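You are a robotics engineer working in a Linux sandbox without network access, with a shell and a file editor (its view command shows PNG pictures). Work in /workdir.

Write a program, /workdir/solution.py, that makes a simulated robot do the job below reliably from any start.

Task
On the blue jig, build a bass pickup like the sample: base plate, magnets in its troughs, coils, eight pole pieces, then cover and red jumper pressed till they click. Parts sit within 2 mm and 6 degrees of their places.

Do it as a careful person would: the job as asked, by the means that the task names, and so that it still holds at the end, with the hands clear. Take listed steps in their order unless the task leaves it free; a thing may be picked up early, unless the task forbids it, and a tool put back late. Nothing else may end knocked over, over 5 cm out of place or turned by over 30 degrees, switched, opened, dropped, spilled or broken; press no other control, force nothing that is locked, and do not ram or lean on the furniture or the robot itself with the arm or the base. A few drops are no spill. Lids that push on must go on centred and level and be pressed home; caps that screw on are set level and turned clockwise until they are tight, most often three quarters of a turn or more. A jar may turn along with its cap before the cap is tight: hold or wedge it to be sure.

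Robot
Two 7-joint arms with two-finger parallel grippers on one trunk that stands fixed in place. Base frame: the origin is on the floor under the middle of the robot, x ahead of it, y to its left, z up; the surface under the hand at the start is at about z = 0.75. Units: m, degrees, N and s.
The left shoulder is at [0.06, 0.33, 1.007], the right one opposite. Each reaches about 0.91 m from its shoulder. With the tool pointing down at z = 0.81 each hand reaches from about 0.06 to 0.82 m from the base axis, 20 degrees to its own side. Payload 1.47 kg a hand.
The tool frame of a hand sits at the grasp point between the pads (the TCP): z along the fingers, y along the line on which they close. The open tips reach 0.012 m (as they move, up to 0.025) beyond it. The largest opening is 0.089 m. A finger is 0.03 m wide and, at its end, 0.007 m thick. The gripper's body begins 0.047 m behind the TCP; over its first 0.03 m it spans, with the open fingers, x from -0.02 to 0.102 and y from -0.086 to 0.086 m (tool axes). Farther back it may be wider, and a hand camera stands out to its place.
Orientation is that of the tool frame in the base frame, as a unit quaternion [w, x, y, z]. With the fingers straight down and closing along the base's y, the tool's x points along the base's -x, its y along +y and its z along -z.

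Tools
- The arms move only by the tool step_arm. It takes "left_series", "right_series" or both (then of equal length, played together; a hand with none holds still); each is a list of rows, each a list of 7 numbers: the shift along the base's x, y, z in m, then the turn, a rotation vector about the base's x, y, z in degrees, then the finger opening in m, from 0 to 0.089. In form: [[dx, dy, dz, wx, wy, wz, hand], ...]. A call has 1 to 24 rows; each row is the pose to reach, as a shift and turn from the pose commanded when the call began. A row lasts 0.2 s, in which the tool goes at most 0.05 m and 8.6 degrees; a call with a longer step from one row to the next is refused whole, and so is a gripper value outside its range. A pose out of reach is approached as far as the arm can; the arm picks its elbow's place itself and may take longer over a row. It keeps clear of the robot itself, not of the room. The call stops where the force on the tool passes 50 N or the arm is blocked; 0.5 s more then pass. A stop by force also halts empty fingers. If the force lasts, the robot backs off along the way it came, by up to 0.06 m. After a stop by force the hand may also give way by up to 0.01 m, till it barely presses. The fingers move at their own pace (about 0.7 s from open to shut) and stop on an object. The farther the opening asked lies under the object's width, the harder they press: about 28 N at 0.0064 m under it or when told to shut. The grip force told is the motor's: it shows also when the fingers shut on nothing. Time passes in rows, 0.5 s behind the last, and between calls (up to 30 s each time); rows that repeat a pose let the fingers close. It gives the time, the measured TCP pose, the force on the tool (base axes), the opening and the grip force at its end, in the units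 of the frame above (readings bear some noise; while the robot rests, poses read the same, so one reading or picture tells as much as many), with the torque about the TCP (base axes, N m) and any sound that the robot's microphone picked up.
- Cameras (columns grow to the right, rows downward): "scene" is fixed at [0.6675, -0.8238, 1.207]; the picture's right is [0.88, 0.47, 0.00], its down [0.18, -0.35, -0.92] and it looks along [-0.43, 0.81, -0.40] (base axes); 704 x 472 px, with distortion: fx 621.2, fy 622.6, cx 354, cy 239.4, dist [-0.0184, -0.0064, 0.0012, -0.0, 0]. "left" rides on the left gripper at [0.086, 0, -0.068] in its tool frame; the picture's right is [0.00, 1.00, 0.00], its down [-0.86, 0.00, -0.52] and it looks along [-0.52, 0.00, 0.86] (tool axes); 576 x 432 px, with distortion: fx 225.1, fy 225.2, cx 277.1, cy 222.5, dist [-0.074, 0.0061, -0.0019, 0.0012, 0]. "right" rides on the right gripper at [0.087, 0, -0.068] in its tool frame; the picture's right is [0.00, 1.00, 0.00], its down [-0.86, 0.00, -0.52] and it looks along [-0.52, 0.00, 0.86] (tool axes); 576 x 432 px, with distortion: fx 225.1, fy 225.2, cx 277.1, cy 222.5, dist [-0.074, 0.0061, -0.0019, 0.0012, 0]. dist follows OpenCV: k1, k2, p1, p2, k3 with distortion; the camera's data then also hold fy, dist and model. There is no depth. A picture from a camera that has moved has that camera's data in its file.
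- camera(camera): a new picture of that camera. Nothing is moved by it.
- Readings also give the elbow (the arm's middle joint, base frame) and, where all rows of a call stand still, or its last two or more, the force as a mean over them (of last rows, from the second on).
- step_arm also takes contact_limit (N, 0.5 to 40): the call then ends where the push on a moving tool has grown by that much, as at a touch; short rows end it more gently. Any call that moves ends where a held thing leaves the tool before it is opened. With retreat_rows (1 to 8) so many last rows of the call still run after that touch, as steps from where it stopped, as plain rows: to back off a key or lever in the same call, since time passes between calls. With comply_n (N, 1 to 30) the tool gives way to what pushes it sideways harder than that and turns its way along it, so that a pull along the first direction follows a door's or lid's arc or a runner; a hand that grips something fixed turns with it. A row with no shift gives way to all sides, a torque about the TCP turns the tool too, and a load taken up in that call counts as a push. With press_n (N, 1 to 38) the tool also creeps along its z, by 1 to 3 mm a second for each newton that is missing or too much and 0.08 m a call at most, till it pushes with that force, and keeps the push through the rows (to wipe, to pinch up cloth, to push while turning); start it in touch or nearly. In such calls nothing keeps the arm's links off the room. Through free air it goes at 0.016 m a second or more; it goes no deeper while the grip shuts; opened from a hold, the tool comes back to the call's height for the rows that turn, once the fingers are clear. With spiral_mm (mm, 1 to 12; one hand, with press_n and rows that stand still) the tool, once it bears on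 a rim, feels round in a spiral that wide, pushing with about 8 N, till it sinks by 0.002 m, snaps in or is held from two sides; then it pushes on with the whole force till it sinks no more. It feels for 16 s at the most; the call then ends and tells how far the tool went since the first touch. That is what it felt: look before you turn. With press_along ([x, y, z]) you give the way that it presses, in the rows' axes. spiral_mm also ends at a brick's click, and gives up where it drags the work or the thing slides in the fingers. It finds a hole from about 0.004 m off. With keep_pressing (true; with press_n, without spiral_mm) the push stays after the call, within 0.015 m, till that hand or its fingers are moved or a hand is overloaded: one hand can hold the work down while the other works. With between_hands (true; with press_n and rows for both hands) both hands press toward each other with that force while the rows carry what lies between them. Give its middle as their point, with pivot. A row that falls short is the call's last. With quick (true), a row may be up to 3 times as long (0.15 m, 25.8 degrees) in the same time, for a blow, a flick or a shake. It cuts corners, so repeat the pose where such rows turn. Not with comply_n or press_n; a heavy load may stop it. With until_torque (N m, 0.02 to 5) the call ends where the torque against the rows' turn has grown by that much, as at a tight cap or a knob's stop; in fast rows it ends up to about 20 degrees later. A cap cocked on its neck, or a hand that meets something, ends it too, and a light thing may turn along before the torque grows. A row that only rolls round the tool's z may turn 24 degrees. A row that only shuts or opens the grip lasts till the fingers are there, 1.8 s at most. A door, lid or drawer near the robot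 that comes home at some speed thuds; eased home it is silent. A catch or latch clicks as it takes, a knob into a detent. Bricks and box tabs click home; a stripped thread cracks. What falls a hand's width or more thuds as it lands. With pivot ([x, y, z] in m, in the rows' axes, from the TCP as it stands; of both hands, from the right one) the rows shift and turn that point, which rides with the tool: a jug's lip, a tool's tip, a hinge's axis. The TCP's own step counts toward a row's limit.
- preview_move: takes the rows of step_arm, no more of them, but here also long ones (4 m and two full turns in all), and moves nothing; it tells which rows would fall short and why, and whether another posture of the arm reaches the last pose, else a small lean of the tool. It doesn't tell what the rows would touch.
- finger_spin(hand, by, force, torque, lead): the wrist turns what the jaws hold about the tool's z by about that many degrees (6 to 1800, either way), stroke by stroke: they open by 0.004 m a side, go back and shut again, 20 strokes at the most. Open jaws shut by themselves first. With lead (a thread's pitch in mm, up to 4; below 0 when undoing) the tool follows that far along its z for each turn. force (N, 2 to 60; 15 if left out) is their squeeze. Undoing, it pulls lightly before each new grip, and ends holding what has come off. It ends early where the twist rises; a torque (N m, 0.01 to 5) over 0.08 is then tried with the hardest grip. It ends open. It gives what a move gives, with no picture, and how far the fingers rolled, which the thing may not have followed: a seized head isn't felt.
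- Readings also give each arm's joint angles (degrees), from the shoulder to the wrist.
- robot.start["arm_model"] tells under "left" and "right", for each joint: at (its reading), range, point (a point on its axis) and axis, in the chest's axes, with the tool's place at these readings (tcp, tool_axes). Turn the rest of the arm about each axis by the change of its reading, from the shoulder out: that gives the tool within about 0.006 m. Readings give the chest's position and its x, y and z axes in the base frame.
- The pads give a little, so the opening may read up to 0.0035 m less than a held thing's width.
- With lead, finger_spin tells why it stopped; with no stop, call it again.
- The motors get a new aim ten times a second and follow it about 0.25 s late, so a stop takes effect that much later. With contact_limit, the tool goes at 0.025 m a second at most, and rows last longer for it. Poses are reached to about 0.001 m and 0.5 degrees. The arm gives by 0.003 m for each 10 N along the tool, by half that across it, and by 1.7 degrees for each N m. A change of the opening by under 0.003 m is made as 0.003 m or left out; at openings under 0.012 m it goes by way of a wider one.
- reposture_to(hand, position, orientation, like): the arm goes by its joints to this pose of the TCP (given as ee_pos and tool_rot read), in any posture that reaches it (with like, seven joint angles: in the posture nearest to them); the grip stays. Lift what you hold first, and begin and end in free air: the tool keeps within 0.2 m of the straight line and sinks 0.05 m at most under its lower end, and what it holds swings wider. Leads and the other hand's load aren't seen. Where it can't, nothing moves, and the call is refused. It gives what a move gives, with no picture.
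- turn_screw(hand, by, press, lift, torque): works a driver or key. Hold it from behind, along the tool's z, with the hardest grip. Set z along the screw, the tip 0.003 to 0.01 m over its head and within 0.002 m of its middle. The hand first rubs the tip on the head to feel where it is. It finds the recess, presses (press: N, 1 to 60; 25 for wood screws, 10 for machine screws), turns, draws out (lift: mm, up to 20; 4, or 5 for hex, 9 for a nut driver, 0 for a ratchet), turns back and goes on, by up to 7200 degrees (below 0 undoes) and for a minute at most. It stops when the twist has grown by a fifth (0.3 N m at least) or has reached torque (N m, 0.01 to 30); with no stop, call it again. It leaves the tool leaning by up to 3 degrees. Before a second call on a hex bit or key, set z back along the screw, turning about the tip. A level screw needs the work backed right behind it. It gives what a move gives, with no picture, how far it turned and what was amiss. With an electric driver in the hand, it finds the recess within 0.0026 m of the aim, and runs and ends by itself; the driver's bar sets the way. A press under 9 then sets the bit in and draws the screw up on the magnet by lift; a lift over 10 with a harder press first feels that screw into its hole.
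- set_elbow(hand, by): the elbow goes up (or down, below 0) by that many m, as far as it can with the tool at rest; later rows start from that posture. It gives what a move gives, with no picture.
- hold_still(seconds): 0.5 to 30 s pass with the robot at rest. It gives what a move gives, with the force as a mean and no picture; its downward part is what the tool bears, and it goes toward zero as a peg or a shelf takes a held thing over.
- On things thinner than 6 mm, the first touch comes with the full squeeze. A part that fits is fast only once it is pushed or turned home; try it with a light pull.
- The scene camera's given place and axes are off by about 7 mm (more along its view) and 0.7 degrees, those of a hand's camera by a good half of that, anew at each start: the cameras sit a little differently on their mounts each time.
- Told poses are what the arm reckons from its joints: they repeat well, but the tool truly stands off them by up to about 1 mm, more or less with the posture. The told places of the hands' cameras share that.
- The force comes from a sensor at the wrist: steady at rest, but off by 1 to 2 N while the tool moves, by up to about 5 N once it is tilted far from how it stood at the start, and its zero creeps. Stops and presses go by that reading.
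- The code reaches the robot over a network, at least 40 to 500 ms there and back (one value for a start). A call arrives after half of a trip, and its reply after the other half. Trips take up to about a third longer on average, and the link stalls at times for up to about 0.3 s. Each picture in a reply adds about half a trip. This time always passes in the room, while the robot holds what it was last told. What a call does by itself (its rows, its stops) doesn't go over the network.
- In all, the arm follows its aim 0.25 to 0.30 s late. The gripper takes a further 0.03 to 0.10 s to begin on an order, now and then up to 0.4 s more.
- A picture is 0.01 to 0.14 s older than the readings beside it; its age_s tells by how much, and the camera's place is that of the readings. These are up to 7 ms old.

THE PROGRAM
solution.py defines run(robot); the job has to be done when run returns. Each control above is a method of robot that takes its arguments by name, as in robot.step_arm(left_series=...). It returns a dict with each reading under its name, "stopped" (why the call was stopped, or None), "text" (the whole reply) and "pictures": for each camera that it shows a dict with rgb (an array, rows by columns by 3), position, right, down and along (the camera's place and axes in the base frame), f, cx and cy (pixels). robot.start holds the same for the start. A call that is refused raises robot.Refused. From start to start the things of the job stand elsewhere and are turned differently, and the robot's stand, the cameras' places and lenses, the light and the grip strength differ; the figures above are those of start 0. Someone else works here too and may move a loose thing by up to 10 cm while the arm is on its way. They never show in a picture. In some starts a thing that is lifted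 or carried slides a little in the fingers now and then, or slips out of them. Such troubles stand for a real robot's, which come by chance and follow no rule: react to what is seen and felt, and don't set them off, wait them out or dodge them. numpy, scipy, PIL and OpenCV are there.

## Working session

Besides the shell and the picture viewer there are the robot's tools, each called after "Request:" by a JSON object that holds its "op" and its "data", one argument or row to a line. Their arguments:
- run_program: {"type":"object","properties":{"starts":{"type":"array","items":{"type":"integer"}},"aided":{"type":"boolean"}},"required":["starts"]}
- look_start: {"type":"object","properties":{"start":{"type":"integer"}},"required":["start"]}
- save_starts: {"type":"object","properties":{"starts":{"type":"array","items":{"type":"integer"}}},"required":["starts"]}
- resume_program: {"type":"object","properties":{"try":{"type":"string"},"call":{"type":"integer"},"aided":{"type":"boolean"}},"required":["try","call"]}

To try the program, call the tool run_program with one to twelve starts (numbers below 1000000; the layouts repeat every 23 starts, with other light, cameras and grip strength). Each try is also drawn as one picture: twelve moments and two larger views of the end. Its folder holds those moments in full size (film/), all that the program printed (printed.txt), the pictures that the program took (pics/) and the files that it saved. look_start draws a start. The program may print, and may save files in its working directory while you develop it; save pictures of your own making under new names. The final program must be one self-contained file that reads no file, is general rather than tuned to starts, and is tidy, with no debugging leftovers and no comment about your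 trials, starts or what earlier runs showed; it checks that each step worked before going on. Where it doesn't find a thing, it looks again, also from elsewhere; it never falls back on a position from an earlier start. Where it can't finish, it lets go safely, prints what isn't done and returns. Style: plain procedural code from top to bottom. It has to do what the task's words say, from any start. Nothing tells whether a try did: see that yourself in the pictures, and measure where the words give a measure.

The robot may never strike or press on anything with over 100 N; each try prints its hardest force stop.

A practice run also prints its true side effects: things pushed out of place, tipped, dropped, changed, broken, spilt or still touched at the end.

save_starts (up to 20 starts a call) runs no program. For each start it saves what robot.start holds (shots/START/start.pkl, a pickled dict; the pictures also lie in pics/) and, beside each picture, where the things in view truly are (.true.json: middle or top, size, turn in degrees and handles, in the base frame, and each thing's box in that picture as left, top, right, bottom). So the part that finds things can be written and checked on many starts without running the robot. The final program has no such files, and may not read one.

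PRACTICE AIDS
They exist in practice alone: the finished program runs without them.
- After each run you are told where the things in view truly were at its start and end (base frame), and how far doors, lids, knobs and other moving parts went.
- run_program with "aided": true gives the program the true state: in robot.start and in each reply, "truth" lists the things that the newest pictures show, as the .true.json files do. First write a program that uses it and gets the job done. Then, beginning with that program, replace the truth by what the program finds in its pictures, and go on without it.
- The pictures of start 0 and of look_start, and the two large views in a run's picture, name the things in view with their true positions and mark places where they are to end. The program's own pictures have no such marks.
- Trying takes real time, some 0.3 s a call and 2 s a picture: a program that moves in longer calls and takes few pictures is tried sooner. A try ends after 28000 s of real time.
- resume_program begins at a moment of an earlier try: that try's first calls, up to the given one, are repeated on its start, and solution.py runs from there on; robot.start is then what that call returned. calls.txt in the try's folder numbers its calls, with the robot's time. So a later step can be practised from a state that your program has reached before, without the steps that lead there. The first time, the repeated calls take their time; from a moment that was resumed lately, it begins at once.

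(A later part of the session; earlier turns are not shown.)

```bash
cd /workdir && wc -l src/*.py && cat src/c_parts.py
```

```text
  265 src/a_base.py
  216 src/b_cam.py
  163 src/c_parts.py
  114 src/d_bench.py
  204 src/e_locate.py
  245 src/f_plan.py
  350 src/g_act.py
   82 src/h_main.py
 1639 total
# ---------------------------------------------------------------- the parts
# A part's frame sits in the middle of its underside, with x along its length. Sizes here are in mm.

ANY = (-9, 9)
WOOD = (0.3, 0.66), (0.06, 0.42), (15, 150)
TAN = (0.1, 0.3), (0.16, 0.45), (70, 220)
BLUE = (-9, -0.12), (-9, -0.15), (25, 250)
BRASS = (-0.1, 0.4), (0.42, 1.2), (45, 400)
COPPER = (0.5, 1.0), (0.55, 1.2), (48, 220)
SHINY_COPPER = (0.2, 0.6), (0.26, 0.7), (150, 290)
GLARE = (-0.2, 0.25), (-0.2, 0.8), (235, 900)
STEEL = (-0.1, 0.13), (-0.2, 0.04), (68, 160)
CREAM = (-0.08, 0.17), (-0.05, 0.19), (135, 900)
SILVER = (-0.2, 0.17), (-0.22, 0.11), (118, 900)
BLACK = (-0.2, 0.17), (-0.25, 0.07), (-4, 125)
RED = (0.7, 9), (-0.3, 0.3), (45, 220)
PINK = (0.52, 9), (-0.15, 0.15), (112, 260)

BLUER = np.array([-0.7, 0.0, 0.7, 0.0])
YELLOWER = np.array([-0.35, 1.0, -0.55, 0.0])
GREYER = np.array([0.0, 0.0, 0.0, -1.0])
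BLACKER = np.array([-0.1, -0.1, -0.1, -0.9])
WHITER = np.array([0.0, 0.2, 0.4, 0.0])
REDDER = np.array([0.5, -0.85, 0.0, 0.0])

BORES = [(x, 0) for x in (-28.5, -9.5, 9.5, 28.5)]
POLE_PLACES = [(x, y) for y in (11.5, -11.5) for x, _ in BORES]
COIL_PINS = [(x * MM, y * MM) for x in (-41.5, 41.5) for y in (-11.5, 11.5)]
TERMINAL = np.array([57.0, 13.0, 3.0]) * MM


def define(name, size, shades, outline, **more):
    """A kind of part. One with a wrong side down has a `righting`: the grip that takes it (tilt, floor, inset; see
    `grip_on`), and the tilt and roll of the hand that lets it go, so that it tips onto the next side."""
    return {"name": name, "size": np.array(size) * MM, "shades": shades, "outline": outline,
            "holes": [], "round": False, "righting": None, "bases": (0,), "ground": [WOOD, TAN, BLUE, BRASS], **more}


def lying(part, outline, **more):
    """A round part on its side, its top toward +x; `upright` is its standing frame as seen from the lying one."""
    width, _, height = part["size"]
    upright = frame(-height / 2, 0, width / 2, pitch=90)
    outline = carried(upright, part["outline"]) if outline is None else outline
    return define(part["name"], np.array([height, width, width]) / MM, part["shades"], outline,
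                  upright=upright, ground=part["ground"] + [BLACK], **more)


def coil_outline(bores):
    return np.vstack([rim(box(45, 10.5), 13, WHITER), *(rim(circle(5.1, *bore), 13, -WHITER) for bore in bores)])


FLANGE, FRAME = rim(box(65.2, 25.2), 2.6, YELLOWER), rim(box(48.5, 25.2), 4.6, YELLOWER)
JIG = define("jig", (160, 80, 16), [BLUE], carried(frame(z=4 * MM), prism(box(80, 40), 12, BLUER, 0.42)), ground=[WOOD, TAN])
SAMPLE = define("sample", (96, 48, 31), [BLACK], None, holes=POLE_PLACES, ground=[WOOD, TAN, BRASS, CREAM])
STAND = define("sample's stand", (140, 94, 34), [], None)
PLATE = define("base plate", (130, 50, 4.6), [BRASS, GLARE], bases=(4,), ground=[WOOD, TAN, BLUE],
               outline=np.vstack([FLANGE[abs(FLANGE[:, 0]) > 0.051], FRAME[abs(FRAME[:, 1]) > 0.025]]))
MAGNET = define("magnet", (76, 10, 5), [STEEL], prism(box(38, 5), 5, GREYER), bases=(12, 0))
COIL = define("coil", (90, 21, 13), [CREAM], coil_outline(BORES), holes=BORES)
POLE = define("pole piece", (9.5, 9.5, 18), [SILVER], rim(circle(4.3), 17.7, WHITER), round=True)
COVER = define("cover", (96, 48, 18), [BLACK], prism(box(48, 24), 18, BLACKER))
EMPTY_COVER = {**COVER, "outline": np.vstack([COVER["outline"], *(rim(circle(5.1, *place), 18, -WHITER) for place in POLE_PLACES)])}
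JUMPER = define("red jumper", (12, 12, 15), [RED, PINK], prism(circle(6), 15, REDDER), round=True)
PIN = define("pin", (6, 6, 12), [], None, round=True)
LYING_POLE = lying(POLE, rim(box(8.5, 3), 8, WHITER), righting=((55, MM, 4.5 * MM), -26, 0))
LYING_JUMPER = lying(JUMPER, None, righting=((55, MM, 3 * MM), -20, 0))
UPTURNED_JUMPER = {**JUMPER, "righting": ((-10, 3 * MM, 6 * MM), 50, 0)}
SIDE_MAGNET = define("magnet", (76, 5, 10), [STEEL], prism(box(38, 2.5), 10, GREYER), bases=(12, 0), righting=((0, 3.5 * MM), 0, 40))
SHADED_MAGNET = {**SIDE_MAGNET, "shades": [STEEL, BLACK], "ground": [BRASS, GLARE]}
WINDING = rim(box(44, 5), 20.5, -WHITER)
SIDE_COIL = define("coil", (90, 13, 21), [COPPER, SHINY_COPPER, GLARE], ground=[WOOD, TAN, BLUE, BRASS, CREAM],
                   outline=np.vstack([rim(box(45, 6.5), 21, WHITER), WINDING[abs(WINDING[:, 0]) < 0.043]]),
                   righting=((0, 10 * MM), 0, 40))
LEANING_COIL = define("coil", (90, 21, 16), [CREAM, COPPER, SHINY_COPPER], None, ground=[WOOD, TAN, BLUE, BRASS, BLACK, STEEL])


# ---------------------------------------------------------------- finding parts

def is_small(part):
    return bool(part["size"][0] < 0.05)


def beyond(part, points):
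    """How far points, given in a part's frame, lie outside its footprint (below 0 inside)."""
    if part["round"]:
        return norm(points[..., :2]) - part["size"][0] / 2
    return (np.abs(points[..., :2]) - part["size"][:2] / 2).max(-1)


def body(part, pose, margin=0.0):
    """The box (pose, half sizes) that a part fills."""
    return pose @ frame(z=part["size"][2] / 2), part["size"] / 2 + margin


def level(pose, height=TABLE):
    return frame(*pose[:2, 3], height, heading(pose[:3, 0]))


def slant(pose):
    return float(np.degrees(np.arccos(np.clip(pose[2, 2], -1, 1))))


def covered_by(part, view, depth):
    """The mask of the pixels that the fitted parts of a kind cover, down to a depth under their tops."""
    half = np.append(part["size"][:2] / 2 + 0.0015, depth / 2)
    masks = [silhouette(view, place @ frame(z=part["size"][2] - depth / 2), half) for fitted, place, _ in state["fixtures"] if fitted is part]
    return np.any(masks + [np.zeros(view["rgb"].shape[:2], bool)], 0)


def set_off(part, view):
    """A view to find a part in. Pole pieces differ from the coils only by a bluer tint, so for them the coils are painted over."""
    mask = covered_by(COIL, view, 0.014)
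    if part["name"] != POLE["name"] or mask.sum() < 100:
        return view
    rgb = colours(view)
    red, _, blue = cv2.split(cv2.log(cv2.GaussianBlur(rgb, (0, 0), 0.6) + 8))
    bright = mask & (blue > np.quantile(blue[mask], 0.7) - 0.6) & (cv2.dilate(blue - red, np.ones((7, 7))) < 0.15)
    tint = np.where(bright, blue - red - np.median((blue - red)[bright]), 0)
    tint -= (cv2.medianBlur(np.clip(128.5 + 500 * tint, 0, 255).astype(np.uint8), 35) - 128.0) / 500
    steel = cv2.dilate(np.clip(tint * bright / 0.02 - 0.8, 0, 1), np.ones((2, 2))) * ~covered_by(POLE, view, 0.002)
    rgb[mask] = WOOD_COLOUR + np.outer(steel[mask], 220 - WOOD_COLOUR)
    return {**view, "rgb": rgb / state["gain"][view["hand"]]}


def stencils(part, yaw, cell):
    """Weights that average over a part's top face, less its holes, and over a band around it."""
    reach = norm(part["size"][:2]) / 2 + 0.007
    points = plan_grid(frame(yaw=-yaw), reach, reach, cell)
    outside = beyond(part, points)
    hole = np.min([norm(points[..., :2] - np.multiply(place, MM)) for place in part["holes"]] + [outside + 1], 0)
    face, band = (outside < -0.0012) & (hole > 0.0062), (outside > 0.001) & (outside < 0.006)
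    return ((face / face.sum() - 0.8 * (hole < 0.004) / max((hole < 0.004).sum(), 1)).astype(np.float32),
            (band / band.sum()).astype(np.float32))


def search(part, views, centre, half_length, half_width, bases=None, least=0.4):
    """Places in an area where the views show a part's shade and shape on bare ground, as (score, pose), best first."""
    cell, found = max(0.001, min(0.003, part["size"][0] / 40)), []
    images = [cv2.merge([share_of(view, *part["shades"]), share_of(view, *part["ground"])]) for view in views]
    for view, image in zip(views, images) if part is LEANING_COIL else ():
        image[covered_by(COIL, view, 0.014)] = 0, 1
    yaws = [0] if part["round"] else np.arange(0, 180, 15 if is_small(part) else 6)
    for base in np.multiply(bases or part["bases"], MM):
        top = TABLE + base + part["size"][2] * (0.75 if "upright" in part else 1)
        grid, total, weight = plan_grid(level(centre, top), half_length, half_width, cell), 0, 1e-9
        for view, image in zip(views, images):
            values, sharpness = from_above(view, image, grid)
            total, weight = total + values * sharpness[..., None] ** 2, weight + sharpness[..., None] ** 2
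        shade, ground = cv2.split((total / weight).astype(np.float32))
        clutter = (shade + (1 - ground) * (weight[..., 0] > 1e-6)).astype(np.float32) / 2
        scores = np.array([cv2.filter2D(shade, -1, face, borderType=cv2.BORDER_CONSTANT) - cv2.filter2D(clutter, -1, band)
                           for face, band in (stencils(part, yaw, cell) for yaw in yaws)])
        best = scores.max(0)
        for row, column in np.argwhere((best > least) & (best == cv2.dilate(best, np.ones((7, 7))))):
            yaw = heading(centre[:3, 0]) + yaws[scores[:, row, column].argmax()]
            found.append((float(best[row, column]), frame(*grid[row, column, :2], TABLE + base, yaw)))
    kept = []
    for score, pose in sorted(found, key=lambda entry: -entry[0]):
        if all(beyond(part, apply(inverse(other), pose[:3, 3])) > 0.4 * part["size"][1] for _, other in kept):
            kept.append((score, pose))
    return kept
```

```bash
cd /workdir && cat src/e_locate.py
```

```text
# ---------------------------------------------------------------- locating a loose part

def look_at(hand, point):
    """Two close views of a spot, from either side."""
    over = pointing_at(hand, point, 0.085, spare=0.02)
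    poses = [drawn_in(hand, raised(over @ frame(y=side))) for side in (-0.04, 0.04)]
    views = []
    for pose in sorted(poses, key=lambda pose: apart(pose, state["aim"][hand])):
        travel(hand, pose, OPEN)
        views.append(take_view(hand))
    return views


def view_from(hand, eye, point):
    """A view of a spot with the camera near `eye`, or None if the arm cannot bring it there."""
    options = []
    for yaw in bearing(hand, point) + np.arange(-150, 151, 15):
        for tilt in range(-30, 46, 15):
            pose = hand_frame(eye, yaw, tilt) @ frame(*-CAMERA_PLACE)
            pose = drawn_in(hand, raised(pose))
            place = apply(pose, CAMERA_PLACE)
            off_axis = np.degrees(np.arccos(unit(point - place) @ pose[:3, :3] @ CAMERA_AXIS))
            if reachable(hand, pose, -MM) and off_axis < 22 and norm(place - eye) < 0.06:
                options.append((norm(place - eye) * 3000 + off_axis + abs(tilt) + norm(turn_between(state["aim"][hand], pose)) / 4, pose))
    if not options:
        return None
    travel(hand, min(options, key=lambda entry: entry[0])[1], OPEN)
    return take_view(hand)


def refine(part, views, pose):
    """Fits a part found by its shade; one that lies about flat is set level."""
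    turn = 0.01 if part["round"] else 12 if is_small(part) else 4
    if is_small(part):
        fits = [fit(part["outline"], views, pose @ frame(yaw=yaw), (3, 3, 3, 0.01, 0.01, turn), (4, 3, 2, 2))
                for yaw in (range(0, 180, 30) if part is LYING_JUMPER else [0])]
    else:
        fits = [fit(part["outline"], views, pose, (3, 3, 4, part["size"][1] * 100, 5, turn), (10, 6, 3, 2, 2)),
                fit(part["outline"], views, level(pose), (5, 5, 0.3, 0.01, 0.01, turn), (14, 10, 6, 3, 2, 2))]
    pose, share = max(fits, key=lambda entry: entry[1])
    if np.abs(pose[2, :2]) @ part["size"][:2] / 2 < 0.0025:
        base = min((TABLE, TABLE + 0.009, TABLE + 0.012, TABLE + JIG_TOP), key=lambda z: abs(z - pose[2, 3]))
        base = base if abs(base - pose[2, 3]) < 0.0025 else pose[2, 3]
        pose, share = fit(part["outline"], views, level(pose, base), (1, 1, 0.6, 0.01, 0.01, turn / 3), (2, 2))
    return pose, share


def terminal_first(views, pose):
    """Turns the plate's frame so that the grey washer of the terminal lies where the drawing has it."""
    washer = TERMINAL + circle(3.6) * MM
    turns = [pose, pose @ frame(yaw=180)]
    greyness = [min([mean_at([view], apply(turn, washer), lambda view: share_of(view, SILVER)) for view in views
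                     if visible(view, apply(turn, washer)).mean() > 0.7] or [0.2]) for turn in turns]
    return turns[int(np.argmax(greyness))]


def hollowness(view, end):
    """How dark the middle of an end of the jumper is against its rim: near 1 at the closed end."""
    hole, wall = (mean_at([view], apply(end, circle(radius) * MM), lambda view: colours(view)[..., 0]) for radius in (0.8, 4.2))
    return hole / max(wall, 1)


def closed_end_first(hand, pose):
    """Looks into the lying jumper's ends and turns its frame so that the open one is toward -x; None if it cannot tell."""
    turns, hollows = [pose, pose @ frame(yaw=180)], [None, None]
    for k in np.argsort([apart(turn @ frame(-0.1), state["aim"][hand]) for turn in turns]):
        view = view_from(hand, apply(turns[k], [-0.11, 0, 0.135]), apply(pose, [0, 0, 0.006]))
        if view is not None:
            seen, _ = fit(LYING_JUMPER["outline"], [view], turns[k], (2, 2, 0.3, 0.01, 0.01, 4), (4, 3, 2))
            hollows[k] = hollowness(view, seen @ LYING_JUMPER["upright"])
            if hollows[k] < 0.6:
                break
    return None if hollows == [None, None] else turns[int(np.argmin([0.8 if value is None else value for value in hollows]))]


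def misses_at(pose):
    """How often the hand has come away empty from a place."""
    return sum(apart(pose, other) < 0.008 for other in state["missed"])


def off_jig(point):
    """How far a point lies outside the jig's footprint (below 0 inside)."""
    return float(beyond(JIG, apply(inverse(state["bench"]), point)))


def lost_near(pose, distance):
    return any(norm(pose[:2, 3] - lost[:2]) < distance for lost in state["lost"])


def loose(part, pose):
    """Whether a sighting can be a loose part: it rests on something, it is none of the things that stay where they are,
    and the hand has not missed it time and again."""
    outside, height = off_jig(pose[:3, 3]), pose[2, 3] - TABLE
    if not (0.008 if outside < 0 else -0.008) < height < (0.045 if outside < part["size"][0] / 2 else 0.013 if is_small(part) else 0.025):
        return False
    for fixture, place, _ in state["fixtures"]:
        distance = beyond(fixture, apply(inverse(place), pose[:3, 3]))
        if fixture["name"] == part["name"]:
            if distance < 0.004 and (is_small(part) or abs(pose[:3, 0] @ place[:3, 0]) > 0.99):
                return False
        elif distance < 0 and (fixture is STAND or (fixture is PIN and is_small(part))):
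            return False
    return misses_at(pose) < 3


def spills_over(part, views, pose):
    """How much of the band round a part has its shade too, as it would on a larger thing of that colour."""
    bands = [silhouette(view, *body(part, pose, 0.005)) & ~silhouette(view, *body(part, pose, 0.0015)) for view in views]
    return max(share_of(view, *part["shades"])[band].sum() / max(band.sum(), 1) for view, band in zip(views, bands))


def leads(kinds, views, centre, half_length, half_width, bases=None):
    """Loose parts of some kinds that the views may show, as (score, part, pose)."""
    found = [(score, part, pose) for part in kinds for score, pose in search(part, views, centre, half_length, half_width, bases)]
    return sorted([entry for entry in found if loose(*entry[1:])], key=lambda entry: -entry[0])


def credibility(part, views, pose, score, share):
    """Rates a fit by its scores for shade and for edges: 2 for a loose part whose pose is known, 1 for one that
    seems to lean on something, 0 for anything else."""
    if not loose(part, pose) or (part["shades"][0] is RED and spills_over(part, views, pose) > 0.08):
        return 0
    if part is LYING_POLE:
        among_parts = np.all(np.abs(apply(inverse(state["bench"]), pose[:3, 3])[:2]) < WORK_AREA)
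        return 2 * (score > (0.7 if pose[2, 3] < TABLE + 0.03 else 0.6) and (among_parts or lost_near(pose, 0.25)))
    if part is LEANING_COIL:
        return int(score > 0.45 and off_jig(pose[:3, 3]) < 0)
    if share > 0.42 and score + share > 1.12 and slant(pose) < 25:
        return 2
    return int(not is_small(part) and score > 0.55 and score + share > 0.95)


def best_sighting(kinds, views, point):
    """The likeliest loose part round a spot, as (kind, pose, whether the pose is sure), or None.

    An unsure one counts only near a place where a part got lost. One that is in the way on the jig comes first.
    """
    reach, ranked = 0.05 + kinds[0]["size"][0], []
    bases = (0, 6, 12, 17, 22, 28, 36) if off_jig(point) < 0.05 else (0, 6, 12)
    found = leads(kinds, views, frame(*point), reach, reach, bases if len(views) > 1 else None)[:4]
    if kinds[0] is COIL and state["lost"]:
        found += leads([LEANING_COIL], views, state["bench"], 0.12, 0.08, (17, 22, 28))[:1]
    for score, part, pose in found:
        pose, share = (pose, 0) if part is LEANING_COIL else refine(part, views, pose)
        rating, near = credibility(part, views, pose, score, share), lost_near(pose, 0.13)
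        if rating == 2 or (rating and near):
            merit = score + (0.7 if part is LYING_POLE else share) - 6 * norm(pose[:2, 3] - point[:2])
            in_the_way = near and off_jig(pose[:3, 3]) < 0 and (not is_small(part) or pose[2, 3] > TABLE + 0.03)
            ranked.append(((in_the_way, rating, merit), part, pose, rating == 2))
    return max(ranked, key=lambda entry: entry[0])[1:] if ranked else None


def inspect(kinds, point):
    """Looks closely at a spot; a small part may show from one side only. Returns what `best_sighting` does."""
    hand = nearer_hand(point)
    views = look_at(hand, point)
    state["tried"].append(point)
    shown = [set_off(kinds[0], view) for view in views]
    groups = [shown] + [[view] for view in shown] * is_small(kinds[0])
    found = next(filter(None, (best_sighting(kinds, group, point) for group in groups)), None)
    if found is None:
        carve(views, point, 0.1)
        return None
    part, pose, sure = found
    state["tried"].append(pose[:3, 3])
    carve(views, pose[:3, 3], 0.1, without=body(part, pose @ frame(z=0.002 * (part is PLATE)), 0.002))
    underside = plan_grid(pose, *(part["size"][:2] / 2 - 0.002), CELL / 2)
    state["heights"][cells(underside)] = np.where(underside[..., 2] > TABLE + 0.004, underside[..., 2] - TABLE, 0)
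    if part is PLATE:
        pose = terminal_first(views, pose)
    if part is JUMPER and max(hollowness(view, pose @ frame(z=part["size"][2])) for view in views) < 0.7:
        part = UPTURNED_JUMPER
    if part is LYING_JUMPER:
        pose = closed_end_first(hand, pose)
    return None if pose is None else (part, pose, sure)


def untried(found, least, count):
    """The spots of the best few leads that have had no close look yet."""
    spots = (pose[:3, 3] for score, _, pose in sorted(found, key=lambda entry: -entry[0]) if score > least)
    return itertools.islice((spot for spot in spots if all(norm(spot[:2] - point[:2]) > 0.012 for point in state["tried"])), count)


def survey_leads(kinds, surveys):
    """The spots that are worth a close look; the more surveys it has taken, the fainter they may be."""
    area = (0.58, 0.27) if surveys else WORK_AREA
    yield from untried(leads(kinds, state["survey"], state["bench"], *area), 0.66 - 0.1 * surveys, 3)
    if surveys and is_small(kinds[0]):
        yield from untried([entry for view in state["survey"] for entry in leads(kinds, [view], view["tool"], 0.13, 0.13)], 0.7, 12)


def spots_to_try(kinds, hints):
    """Where to look for a part: at the hints, then round about, then by new looks over the whole bench,
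    and last where the hand has missed it time and again."""
    yield from hints[:-1]
    for point in itertools.chain(hints[-1:], survey_leads(kinds, 0), state["lost"][-1:]):
        yield point
        views = look_down_at([point + [x, y, 0] for x, y in ((-0.05, -0.07), (0.06, -0.07), (0.06, 0.07), (-0.05, 0.07))], 0.14)
        yield from untried(leads(kinds, views, frame(*point), 0.2, 0.2), 0.4, 1)
    for surveys in (1, 2):
        survey(wide=surveys > 1)
        yield from survey_leads(kinds, surveys)
    shunned, state["missed"] = state["missed"][-1:], []
    yield from (pose[:3, 3] for pose in shunned)
```

```bash
cd /workdir && cat src/g_act.py src/h_main.py
```

```text
# ---------------------------------------------------------------- picking up, setting down and seating

WIGGLES = (0.0016, 0.0009), (0.0024, 0.0017), (0.0034, 0.0026)


def settle(hand, goal):
    """Goes to a pose close by and takes out what the arm misses it by."""
    move(hand, goal, rest=2)
    for _ in range(2):
        miss = goal[:3, 3] - measured(hand)[:3, 3]
        if 0.45 * MM < norm(miss[:2]) < 0.003:
            move(hand, shifted(state["aim"][hand], 0.6 * miss), rest=1)


def lower(hand, height, limit=4):
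    """Feels straight down to a height of the TCP. Returns how far above it the hand ended."""
    start = state["aim"][hand]
    drop = measured(hand)[2, 3] - height
    depths = np.r_[np.arange(0, drop - 0.007, 0.004)[1:], np.arange(max(drop - 0.007, MM), drop, MM), drop]
    play(hand, [shifted(start, -UP * depth) for depth in depths], contact_limit=limit)
    return measured(hand)[2, 3] - height


def press(hand, force, poses=None):
    """Pushes down with a force, standing still or moving through some poses."""
    return play(hand, poses or [state["aim"][hand]] * 10, press_n=force, press_along=[0, 0, -1])


def latched():
    """Whether the last sound of a catch was its click, and not its coming loose."""
    return max(state["heard"].rfind("snap"), state["heard"].rfind("click")) > state["heard"].rfind("pop")


def press_home(hand, forces):
    """Pushes harder and harder until a catch clicks or the hand sinks away, then eases off."""
    height = measured(hand)[2, 3]
    for force in forces:
        if latched() or measured(hand)[2, 3] < height - 0.005 or press(hand, force):
            break
    press(hand, 2)


def wiggle(hand, goal, reach):
    """Slides a held part to and fro round its place under a light push, so that it drops in; `reach` is along and across."""
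    path = np.multiply([(0, 0), (1, 0), (-1, 0), (-1, 1), (1, 1), (1, -1), (-1, -1), (0, 0)], reach)
    centre = shifted(goal, UP * (state["aim"][hand][2, 3] - goal[2, 3]))
    along = np.cross(centre[:3, 1], UP)
    stops = [shifted(centre, x * along + y * centre[:3, 1]) for x, y in path]
    poses = [pose for start, end in zip(stops, stops[1:]) for pose in rows_between(hand, start, end, 0.51 * reach[0])]
    press(hand, 4, stops[:1] * 2 + poses)


def feel_top(hand, part, pose, grip):
    """Touches a part's top with the fingertips, held as in a grip; on a coil they go either side of the bores.
    Returns how far above its expected height the top is."""
    gap = NARROW if part is COIL else 0.0
    touching = pose @ shifted(grip, UP * (part["size"][2] - lowest(grip, gap)))
    set_fingers(hand, gap)
    move(hand, shifted(touching, UP * (0.015 if part is POLE else 0.009)))
    return lower(hand, touching[2, 3] - 0.004, limit=3) - 0.004


def holding(hand, width):
    return finger_gap(hand) > max(width - 0.004, 0.0008)


def let_go(hand, width):
    """Opens the fingers a little and draws them up along their pads."""
    for slack in (0.004, 0.008, 0.012):
        set_fingers(hand, np.clip(width + slack, NARROW, OPEN))
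        if finger_gap(hand) > width + 0.002:
            break
    pose = state["aim"][hand]
    move(hand, drawn_in(hand, shifted(pose, 0.022 * unit(UP - pose[2, 1] * pose[:3, 1]))), step=0.01)


def pick(plan, part, pose):
    """Takes a part after a last look at it. Returns the tool's pose on the part, or None if the hand does not have it."""
    hand, width, flat = plan["hand"], plan["width"], slant(pose) < 1
    hover = drawn_in(hand, shifted(pose @ plan["take"], UP * (part["size"][2] + (0.022 if part is PLATE else 0.009))))
    stopped = travel(hand, hover, plan["gap"])
    if twisted(hand):
        stopped = travel(hand, hover, plan["gap"])
    if stopped:
        return None
    view, tilt = set_off(part, take_view(hand)), 0.01 if flat else 0.5
    seen, share = fit(part["outline"], [view], pose, (1.5, 1.5, 0.2, tilt, tilt, 0.01 if part["round"] else 1.5), (5, 3, 2, 2))
    if share < (0.15 if part is LYING_POLE else 0.35) or apart(seen, pose) > 0.005:
        return None
    goal = seen @ plan["take"]
    if plan["put"] is None and (part is MAGNET or part is COIL):
        excess = feel_top(hand, part, seen, plan["take"])
        if abs(excess) > 0.003:
            return None
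        goal[2, 3] += excess
        rise(hand, 0.004)
        set_fingers(hand, plan["gap"])
    move(hand, drawn_in(hand, shifted(goal, UP * (min(hover[2, 3] - 0.004, state["aim"][hand][2, 3]) - goal[2, 3]))))
    if flat and part is PLATE and width > 0.005:
        above_touch = lowest(goal, plan["gap"]) - seen[2, 3]
        if lower(hand, goal[2, 3] - above_touch - 0.004, limit=3) > 0.0068:
            return None
        goal[2, 3] = measured(hand)[2, 3] + above_touch
        move(hand, shifted(state["aim"][hand], UP * (above_touch + 0.0002)))
    elif lower(hand, goal[2, 3]) > 0.002:
        return None
    set_fingers(hand, 0.0)
    miss = inverse(goal) @ measured(hand)
    if not holding(hand, width) or (plan["put"] is None and finger_gap(hand) > width + 0.003):
        return None
    if rise(hand, 0.012) or not holding(hand, width):
        return None
    return plan["grip"] @ frame(miss[0, 3], 0, miss[2, 3], pitch=turn_between(np.eye(4), miss)[1])


def drag(plan, pose):
    """Feels for a part's top with the shut fingers and draws it along under a light push."""
    hand, touching = plan["hand"], pose @ plan["take"]
    if not travel(hand, drawn_in(hand, shifted(touching, UP * 0.024)), 0.0):
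        move(hand, shifted(touching, UP * 0.02))
        depths = np.arange(0.0015, 0.02 + min(0.008, apply(touching, [0, 0, tip_length(0)])[2] - TABLE - 0.002), 0.0015)
        if play(hand, [shifted(state["aim"][hand], -UP * depth) for depth in depths], contact_limit=3):
            start = state["aim"][hand]
            path = rows_between(hand, start, shifted(start, plan["drag"]), 0.004)
            play(hand, [start] * 2 + path, press_n=3, press_along=[0, 0, -1], comply_n=8)
        rise(hand, 0.025)


def set_down(hand, put, width):
    """Carries a part to a free spot and leaves it there. Returns whether it stayed in the hand on the way."""
    if not carry(hand, shifted(put, UP * 0.012), 0.004 if width > 0.005 else 0.025):
        move(hand, shifted(put, UP * 0.008))
    held = holding(hand, width)
    if held:
        lower(hand, put[2, 3] - 0.003, limit=3)
    let_go(hand, width)
    return held


def sight_jig(view, landmarks, blockers):
    """Where a view shows the jig, moved as far as the landmarks on it have shifted."""
    jig, _ = fit(JIG["outline"], [view], state["jig"][view["hand"]], (1.5, 1.5, 0.4, 0.15, 0.15, 0.4), (4, 3, 2), blockers)
    return jig if landmarks is None else fit(landmarks, [view], jig, (0.7, 0.7, 0.01, 0.01, 0.01, 0.5), (4, 3, 2), blockers)[0]


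def line_up(job, hand, grip):
    """Looks at the held part and at its place in one picture. Returns the tool's pose for that place."""
    part, view = job["part"], take_view(hand)
    expected, turn = view["tool"] @ inverse(grip), 0.02 if part["round"] else 1
    held, share = fit(part["outline"], [view], expected, (2, 0.5, 0.4 if part["round"] else 1.2, 0.3 * turn, 3 * turn, 0.6 * turn))
    if norm(turn_between(expected, held)) < 1.5 and abs(held[2, 3] - expected[2, 3]) < 0.0016:
        unmoved = fit(part["outline"], [view], expected, (0.7, 0.4, 0.3, 0.1 * turn, 0.15 * turn, 0.4 * turn), (4, 3, 2))
        held, share = unmoved if unmoved[1] > share - 0.2 else (held, share)
    held = held if share > 0.25 else expected
    jig = sight_jig(view, job["landmarks"], [body(part, held, 0.002)])
    return level(jig, jig[2, 3]) @ job["place"] @ inverse(held) @ view["tool"]


def seat(job, hand, grip):
    """Brings a held part over its place and feels it in. Returns whether it went down.

    Where the fingertips let it enter only a little, it is first set on the edge, to feel it drop from there.
    """
    width, entry = job["part"]["size"][1], job["entry"]
    goal = state["jig"][hand] @ job["place"] @ grip
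    if carry(hand, shifted(goal, UP * job["hover"]), job["floor"]):
        return False
    state["heard"] = ""
    for reach in WIGGLES:
        goal = line_up(job, hand, grip)
        if apart(goal, measured(hand)) > 0.003 or norm(turn_between(measured(hand), goal)) > 1.5:
            move(hand, shifted(goal, UP * job["hover"]), rest=2)
            goal = line_up(job, hand, grip)
        bottom = goal[2, 3] + max(0, state["jig"][hand][2, 3] + JIG_TOP + job["clear"] - lowest(goal, width - 0.002))
        edge_height = goal[2, 3] + entry
        aside = state["jig"][hand][:3, 1] * np.sign(job["place"][1, 3]) * 0.002 * (edge_height - bottom < 0.0035)
        settle(hand, shifted(goal, UP * (entry + 0.0025) + aside))
        centre = shifted(state["aim"][hand], -aside)
        lower(hand, bottom - 0.002)
        enough = measured(hand)[2, 3] - 0.0009 if aside.any() else bottom + min(0.45 * (edge_height - bottom), 0.004 if job["clicks"] else 0.003)
        if holding(hand, width) and measured(hand)[2, 3] > enough:
            wiggle(hand, centre, reach)
        if not holding(hand, width):
            return False
        if measured(hand)[2, 3] < enough:
            if job["clicks"]:
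                press_home(hand, (10, 14, 18, 22, 26))
            elif job["part"] is POLE:
                rise(hand, 0.003)  # Fingers that open while they bear on a coil can roll it off its pins.
            return True
        move(hand, shifted(state["aim"][hand], UP * (goal[2, 3] + job["hover"] - state["aim"][hand][2, 3])), step=0.01, rest=2)
    return False


def bedded(job, hand, grip):
    """Feels whether a part lies right down in its place, and slides it in with the fingertips where it does not."""
    place = state["jig"][hand] @ job["place"]
    for reach in (*WIGGLES, None):
        excess = feel_top(hand, job["part"], place, grip)
        if excess > 0.0011 and reach:
            wiggle(hand, place @ grip, reach)
        rise(hand, 0.009)
        if excess <= 0.0011:
            return excess > -0.0018
    return False


def push_home(job, hand):
    """Presses a part that sits in its place with the fingertips: the cover on both ends, the jumper on its top."""
    part = job["part"]
    gap, yaws = (0.07, (90, 270)) if part is COVER else (0.0, (0, 180))
    top = apply(state["jig"][hand] @ job["place"], [job["offset"], 0, part["size"][2]])
    for tilt in (0, 4, 8, 12):
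        for yaw in np.add(yaws, heading((state["jig"][hand] @ job["place"])[:3, 0])):
            tool = hand_frame(top, yaw, tilt) @ frame(z=-tip_length(gap))
            if awkwardness(hand, tool) is not None and not travel(hand, shifted(tool, UP * 0.012), gap):
                if 0.0025 < lower(hand, tool[2, 3] - 0.004) < 0.01:
                    press_home(hand, (14, 20, 26, 32, 37))
                return rise(hand, 0.022)
    return None


def views_of_jig(hand):
    """Two views of the work, their cameras' places corrected by where they show it."""
    jig = state["jig"][hand]
    return [{**view, "told": jig @ inverse(sight_jig(view, None, ())) @ view["told"]}
            for view in look_at(hand, apply(jig, [0, 0, 0.02]))]


def sighted(job, views):
    """A part's pose on the jig if the views show it lying level in its place, else None."""
    part, place = job["part"], job["place"]
    expected, turn = state["jig"][views[0]["hand"]] @ place, 0.01 if part["round"] else 2
    if part is POLE:
        return place if mean_at(views, apply(expected, (circle(1) + 14 * UP) * MM), lambda view: colours(view)[..., 2]) > 50 else None
    if part is MAGNET or part is COVER:
        face = plan_grid(expected @ frame(z=part["size"][2]), *(part["size"][:2] / 2 - 0.004), 0.004).reshape(-1, 3)
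        if mean_at(views, face, lambda view: share_of(view, STEEL, BLACK)) < 0.6:
            return None
    if part is MAGNET:
        return place
    pose, share = fit(part["outline"], views, expected, (2, 2, 2, turn / 2, turn, turn), (5, 3, 2, 2))
    miss = inverse(expected) @ pose
    roll, pitch, yaw = np.abs(turn_between(np.eye(4), miss))
    lift = miss[2, 3] + np.radians([pitch, roll]) @ part["size"][:2] / 2
    if share < (0.25 if latched() else 0.4) or norm(miss[:2, 3]) > 0.003 or yaw > 3 or not -0.003 < lift < 0.0036:
        return None
    return place @ level(miss, 0)


def secure(job, hand, grip):
    """Checks a part that the hand hovers over, and presses it down or home where need be.

    Returns its pose on the jig, or None if it is not in its place.
    """
    if job["part"] is POLE:
        return sighted(job, [take_view(hand)])
    place = sighted(job, views_of_jig(hand)) if job["clicks"] or bedded(job, hand, grip) else None
    if place is not None and job["clicks"] and not latched():
        push_home(job, hand)
        return sighted(job, views_of_jig(hand)) if latched() else None
    return place


def note(job, place):
    """Records where on the jig a part lies, or with None that its place is empty."""
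    state["fixtures"] = [entry for entry in state["fixtures"] if entry[1] is not job["pose"]]
    job["fitted"], job["pose"] = place, None if place is None else state["bench"] @ place
    if place is not None:
        state["fixtures"].append((job["part"], job["pose"], place[2, 3] + job["part"]["size"][2]))


def carry_out(job, part, pose, plan):
    """Takes a loose part one move further. Returns where to look next, and whether all went as planned.

    The last of these spots is where the part was last; a place that would not take it may have another lying over it.
    """
    hand, width, place, blocked = plan["hand"], plan["width"], (state["bench"] @ job["place"])[:3, 3], []
    grip = None if "drag" in plan else pick(plan, part, pose)
    if grip is None:
        state["failed"].append((hand, pose @ plan["take"]))
        state["missed"].append(pose)
        if "drag" in plan:
            drag(plan, pose)
            state["drags"].append(plan["drag"])
        else:
            let_go(hand, plan["gap"] - 0.004)
        return [pose[:3, 3] + plan.get("drag", 0)], False
    if plan["put"] is not None:
        planned = set_down(hand, plan["put"], width)
    elif planned := seat(job, hand, grip):
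        let_go(hand, width)
        note(job, secure(job, hand, grip))
        return [place], job["fitted"] is not None
    elif holding(hand, width):
        aside, blocked = best_put(job, part, plan, state["aim"][hand], free_spots(part, pose[:3, 3])), [place]
        set_down(hand, pose @ plan["take"] if aside is None else aside[1], width)
    return blocked + [level(measured(hand) @ inverse(grip))[:3, 3]], planned


def check_for_fallen(jobs):
    """Looks whether a part has ended in one of the empty places by itself, and makes sure of it."""
    views = views_of_jig(state["busy"])
    for job in jobs:
        if job["fitted"] is None and sighted(job, views) is not None:
            for _, hand, grip in final_grips(job)[:1]:
                hover = shifted(state["jig"][hand] @ job["place"] @ grip, UP * (job["part"]["size"][2] + 0.012))
                if not travel(hand, drawn_in(hand, hover), NARROW):
                    place = secure(job, hand, grip)
                    if job["part"] is not POLE or feel_top(hand, POLE, state["jig"][hand] @ job["place"], grip) < 0.002:
                        note(job, place)


def fit_one(job, jobs):
    """Finds a part, moves it until a hand can take it well, and puts it in its place. Returns whether that worked."""
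    state.update(heard="", failed=[], missed=[], drags=[])
    hints = []
    for _ in range(14):
        found = final_grips(job) and next_move(job, hints)
        if not found:
            break
        hints, planned = carry_out(job, *found)
        if not planned:
            state["lost"] += hints
            if off_jig(hints[0]) < 0.08:
                check_for_fallen(jobs)
        if job["fitted"] is not None:
            return True
    return False


def fit_all(name, jobs):
    """Fits the parts of one step and looks them over once more. Returns whether all of them are in place."""
    state["lost"] = []
    for _ in range(3):
        for job in jobs:
            if any(other["fitted"] is not None for other in jobs):
                job.update(job["beside"])
            if job["fitted"] is None and not fit_one(job, jobs):
                return False
        views = views_of_jig(state["busy"]) if len(jobs) > 1 else None
        for job in jobs if views else ():
            note(job, sighted(job, views))
        if all(job["fitted"] is not None for job in jobs):
            state["left"].remove(name)
            return True
        state["lost"].append(state["bench"][:3, 3])
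    return False


# ---------------------------------------------------------------- the job

def begin(robot):
    start = robot.start
    state.update(robot=robot, reading=start, heard="", busy=None, fixtures=[], jig={})
    state["left"] = ["base plate", "magnets", "coils", "pole pieces", "cover", "red jumper"]
    state["shoulder"] = {hand: np.add(start["chest position"], start["arm_model"][hand]["point"][0]) for hand in HANDS}
    state["aim"] = {hand: measured(hand) for hand in HANDS}
    state["gap"] = {hand: OPEN for hand in HANDS}
    state["mount"] = {hand: np.eye(4) for hand in HANDS}
    state["gain"] = {hand: np.ones(3, np.float32) for hand in HANDS}
    state["heights"] = np.full(plan_grid(frame(), *BENCH, CELL).shape[:2], CLUTTER)


def prepare():
    """Finds the jig, calibrates both hands on it and looks over the bench. Returns whether that worked."""
    for _ in range(3):
        jig = find_jig()
        for hand in HANDS:
            park(hand)
        if jig is not None and all(calibrate(hand, jig) for hand in HANDS):
            break
    else:
        return False
    jig = state["bench"] = level((state["jig"]["left"] + state["jig"]["right"]) / 2)
    survey()
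    state["fixtures"] = [(JIG, jig, JIG_TOP)] + [(PIN, jig @ frame(side * 0.056, -side * 0.013), 0.025) for side in (-1, 1)]
    for _, pose in search(SAMPLE, state["survey"], jig, *BENCH, least=0.3)[:1]:
        state["fixtures"].append((STAND, shifted(pose, -0.014 * jig[:3, 1]), 0.035))
    return True


def step(kinds, place, landmarks, floor, entry, clear=0.0, hover=None, clicks=False, offset=0.0, beside=None):
    """One part to be fitted. Heights in mm: the fingertips hold it `floor` above its underside and stay `clear` above the jig;
    it begins to engage `entry` above its place. `beside` has the heights that hold once its neighbour is in."""
    heights = {"floor": floor, "entry": entry, "clear": clear, "hover": hover or entry + 4, "offset": offset}
    return {"part": kinds[0], "kinds": kinds, "place": place, "landmarks": landmarks, "clicks": clicks, "fitted": None, "pose": None,
            "beside": {key: value * MM for key, value in (beside or {}).items()}, **{key: value * MM for key, value in heights.items()}}


def build():
    """Fits the parts in their order. Each place follows from where the parts under it are seen."""
    base = step([PLATE], frame(z=JIG_TOP), None, floor=0, entry=8)
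    if not fit_all("base plate", [base]):
        return
    plate, landmarks = base["fitted"], carried(base["fitted"], PLATE["outline"])
    state["fixtures"] += [(PIN, base["pose"] @ frame(x, y), JIG_TOP + 0.012) for x, y in COIL_PINS + [TERMINAL[:2]]]

    magnets = [step([MAGNET, SIDE_MAGNET, SHADED_MAGNET], plate @ frame(0, y * MM, 2 * MM), landmarks,
                    floor=1.6, entry=2, clear=4, hover=13) for y in (11.25, -11.25)]
    if not fit_all("magnets", magnets):
        return

    coils = [step([COIL, SIDE_COIL], plate @ frame(0, y * MM, 7 * MM), landmarks,
                  floor=2, entry=5, clear=7, hover=16, beside={"floor": 9.3, "clear": 20}) for y in (11.5, -11.5)]
    if not fit_all("coils", coils):
        return

    poles = []
    for coil, k in itertools.product(coils, range(len(BORES))):
        marks = carried(coil["fitted"], coil_outline(BORES[k:]))
        poles.append(step([POLE, LYING_POLE], coil["fitted"] @ frame(BORES[k][0] * MM), marks, floor=8, entry=13, clear=20, hover=21))
    if not fit_all("pole pieces", poles):
        return

    views = views_of_jig(state["busy"])
    middle = np.mean([coil["fitted"] if (seen := sighted(coil, views)) is None else seen for coil in coils], 0)
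    cover = step([COVER, EMPTY_COVER], level(middle, JIG_TOP + 4.6 * MM), None, floor=5, entry=16, clear=4, hover=25, clicks=True)
    if not fit_all("cover", [cover]):
        return

    fit_all("red jumper", [step([JUMPER, LYING_JUMPER], plate @ frame(*TERMINAL[:2], 5.5 * MM), landmarks,
                                floor=5, entry=7.5, clear=4, hover=19.5, clicks=True, offset=8)])


def run(robot):
    begin(robot)
    if prepare():
        build()
    for hand in sorted(HANDS, key=lambda hand: hand != state["busy"]):
        park(hand)
    print("Not done: " + ", ".join(state["left"]) + "." if state["left"] else "The pickup is built.")
```

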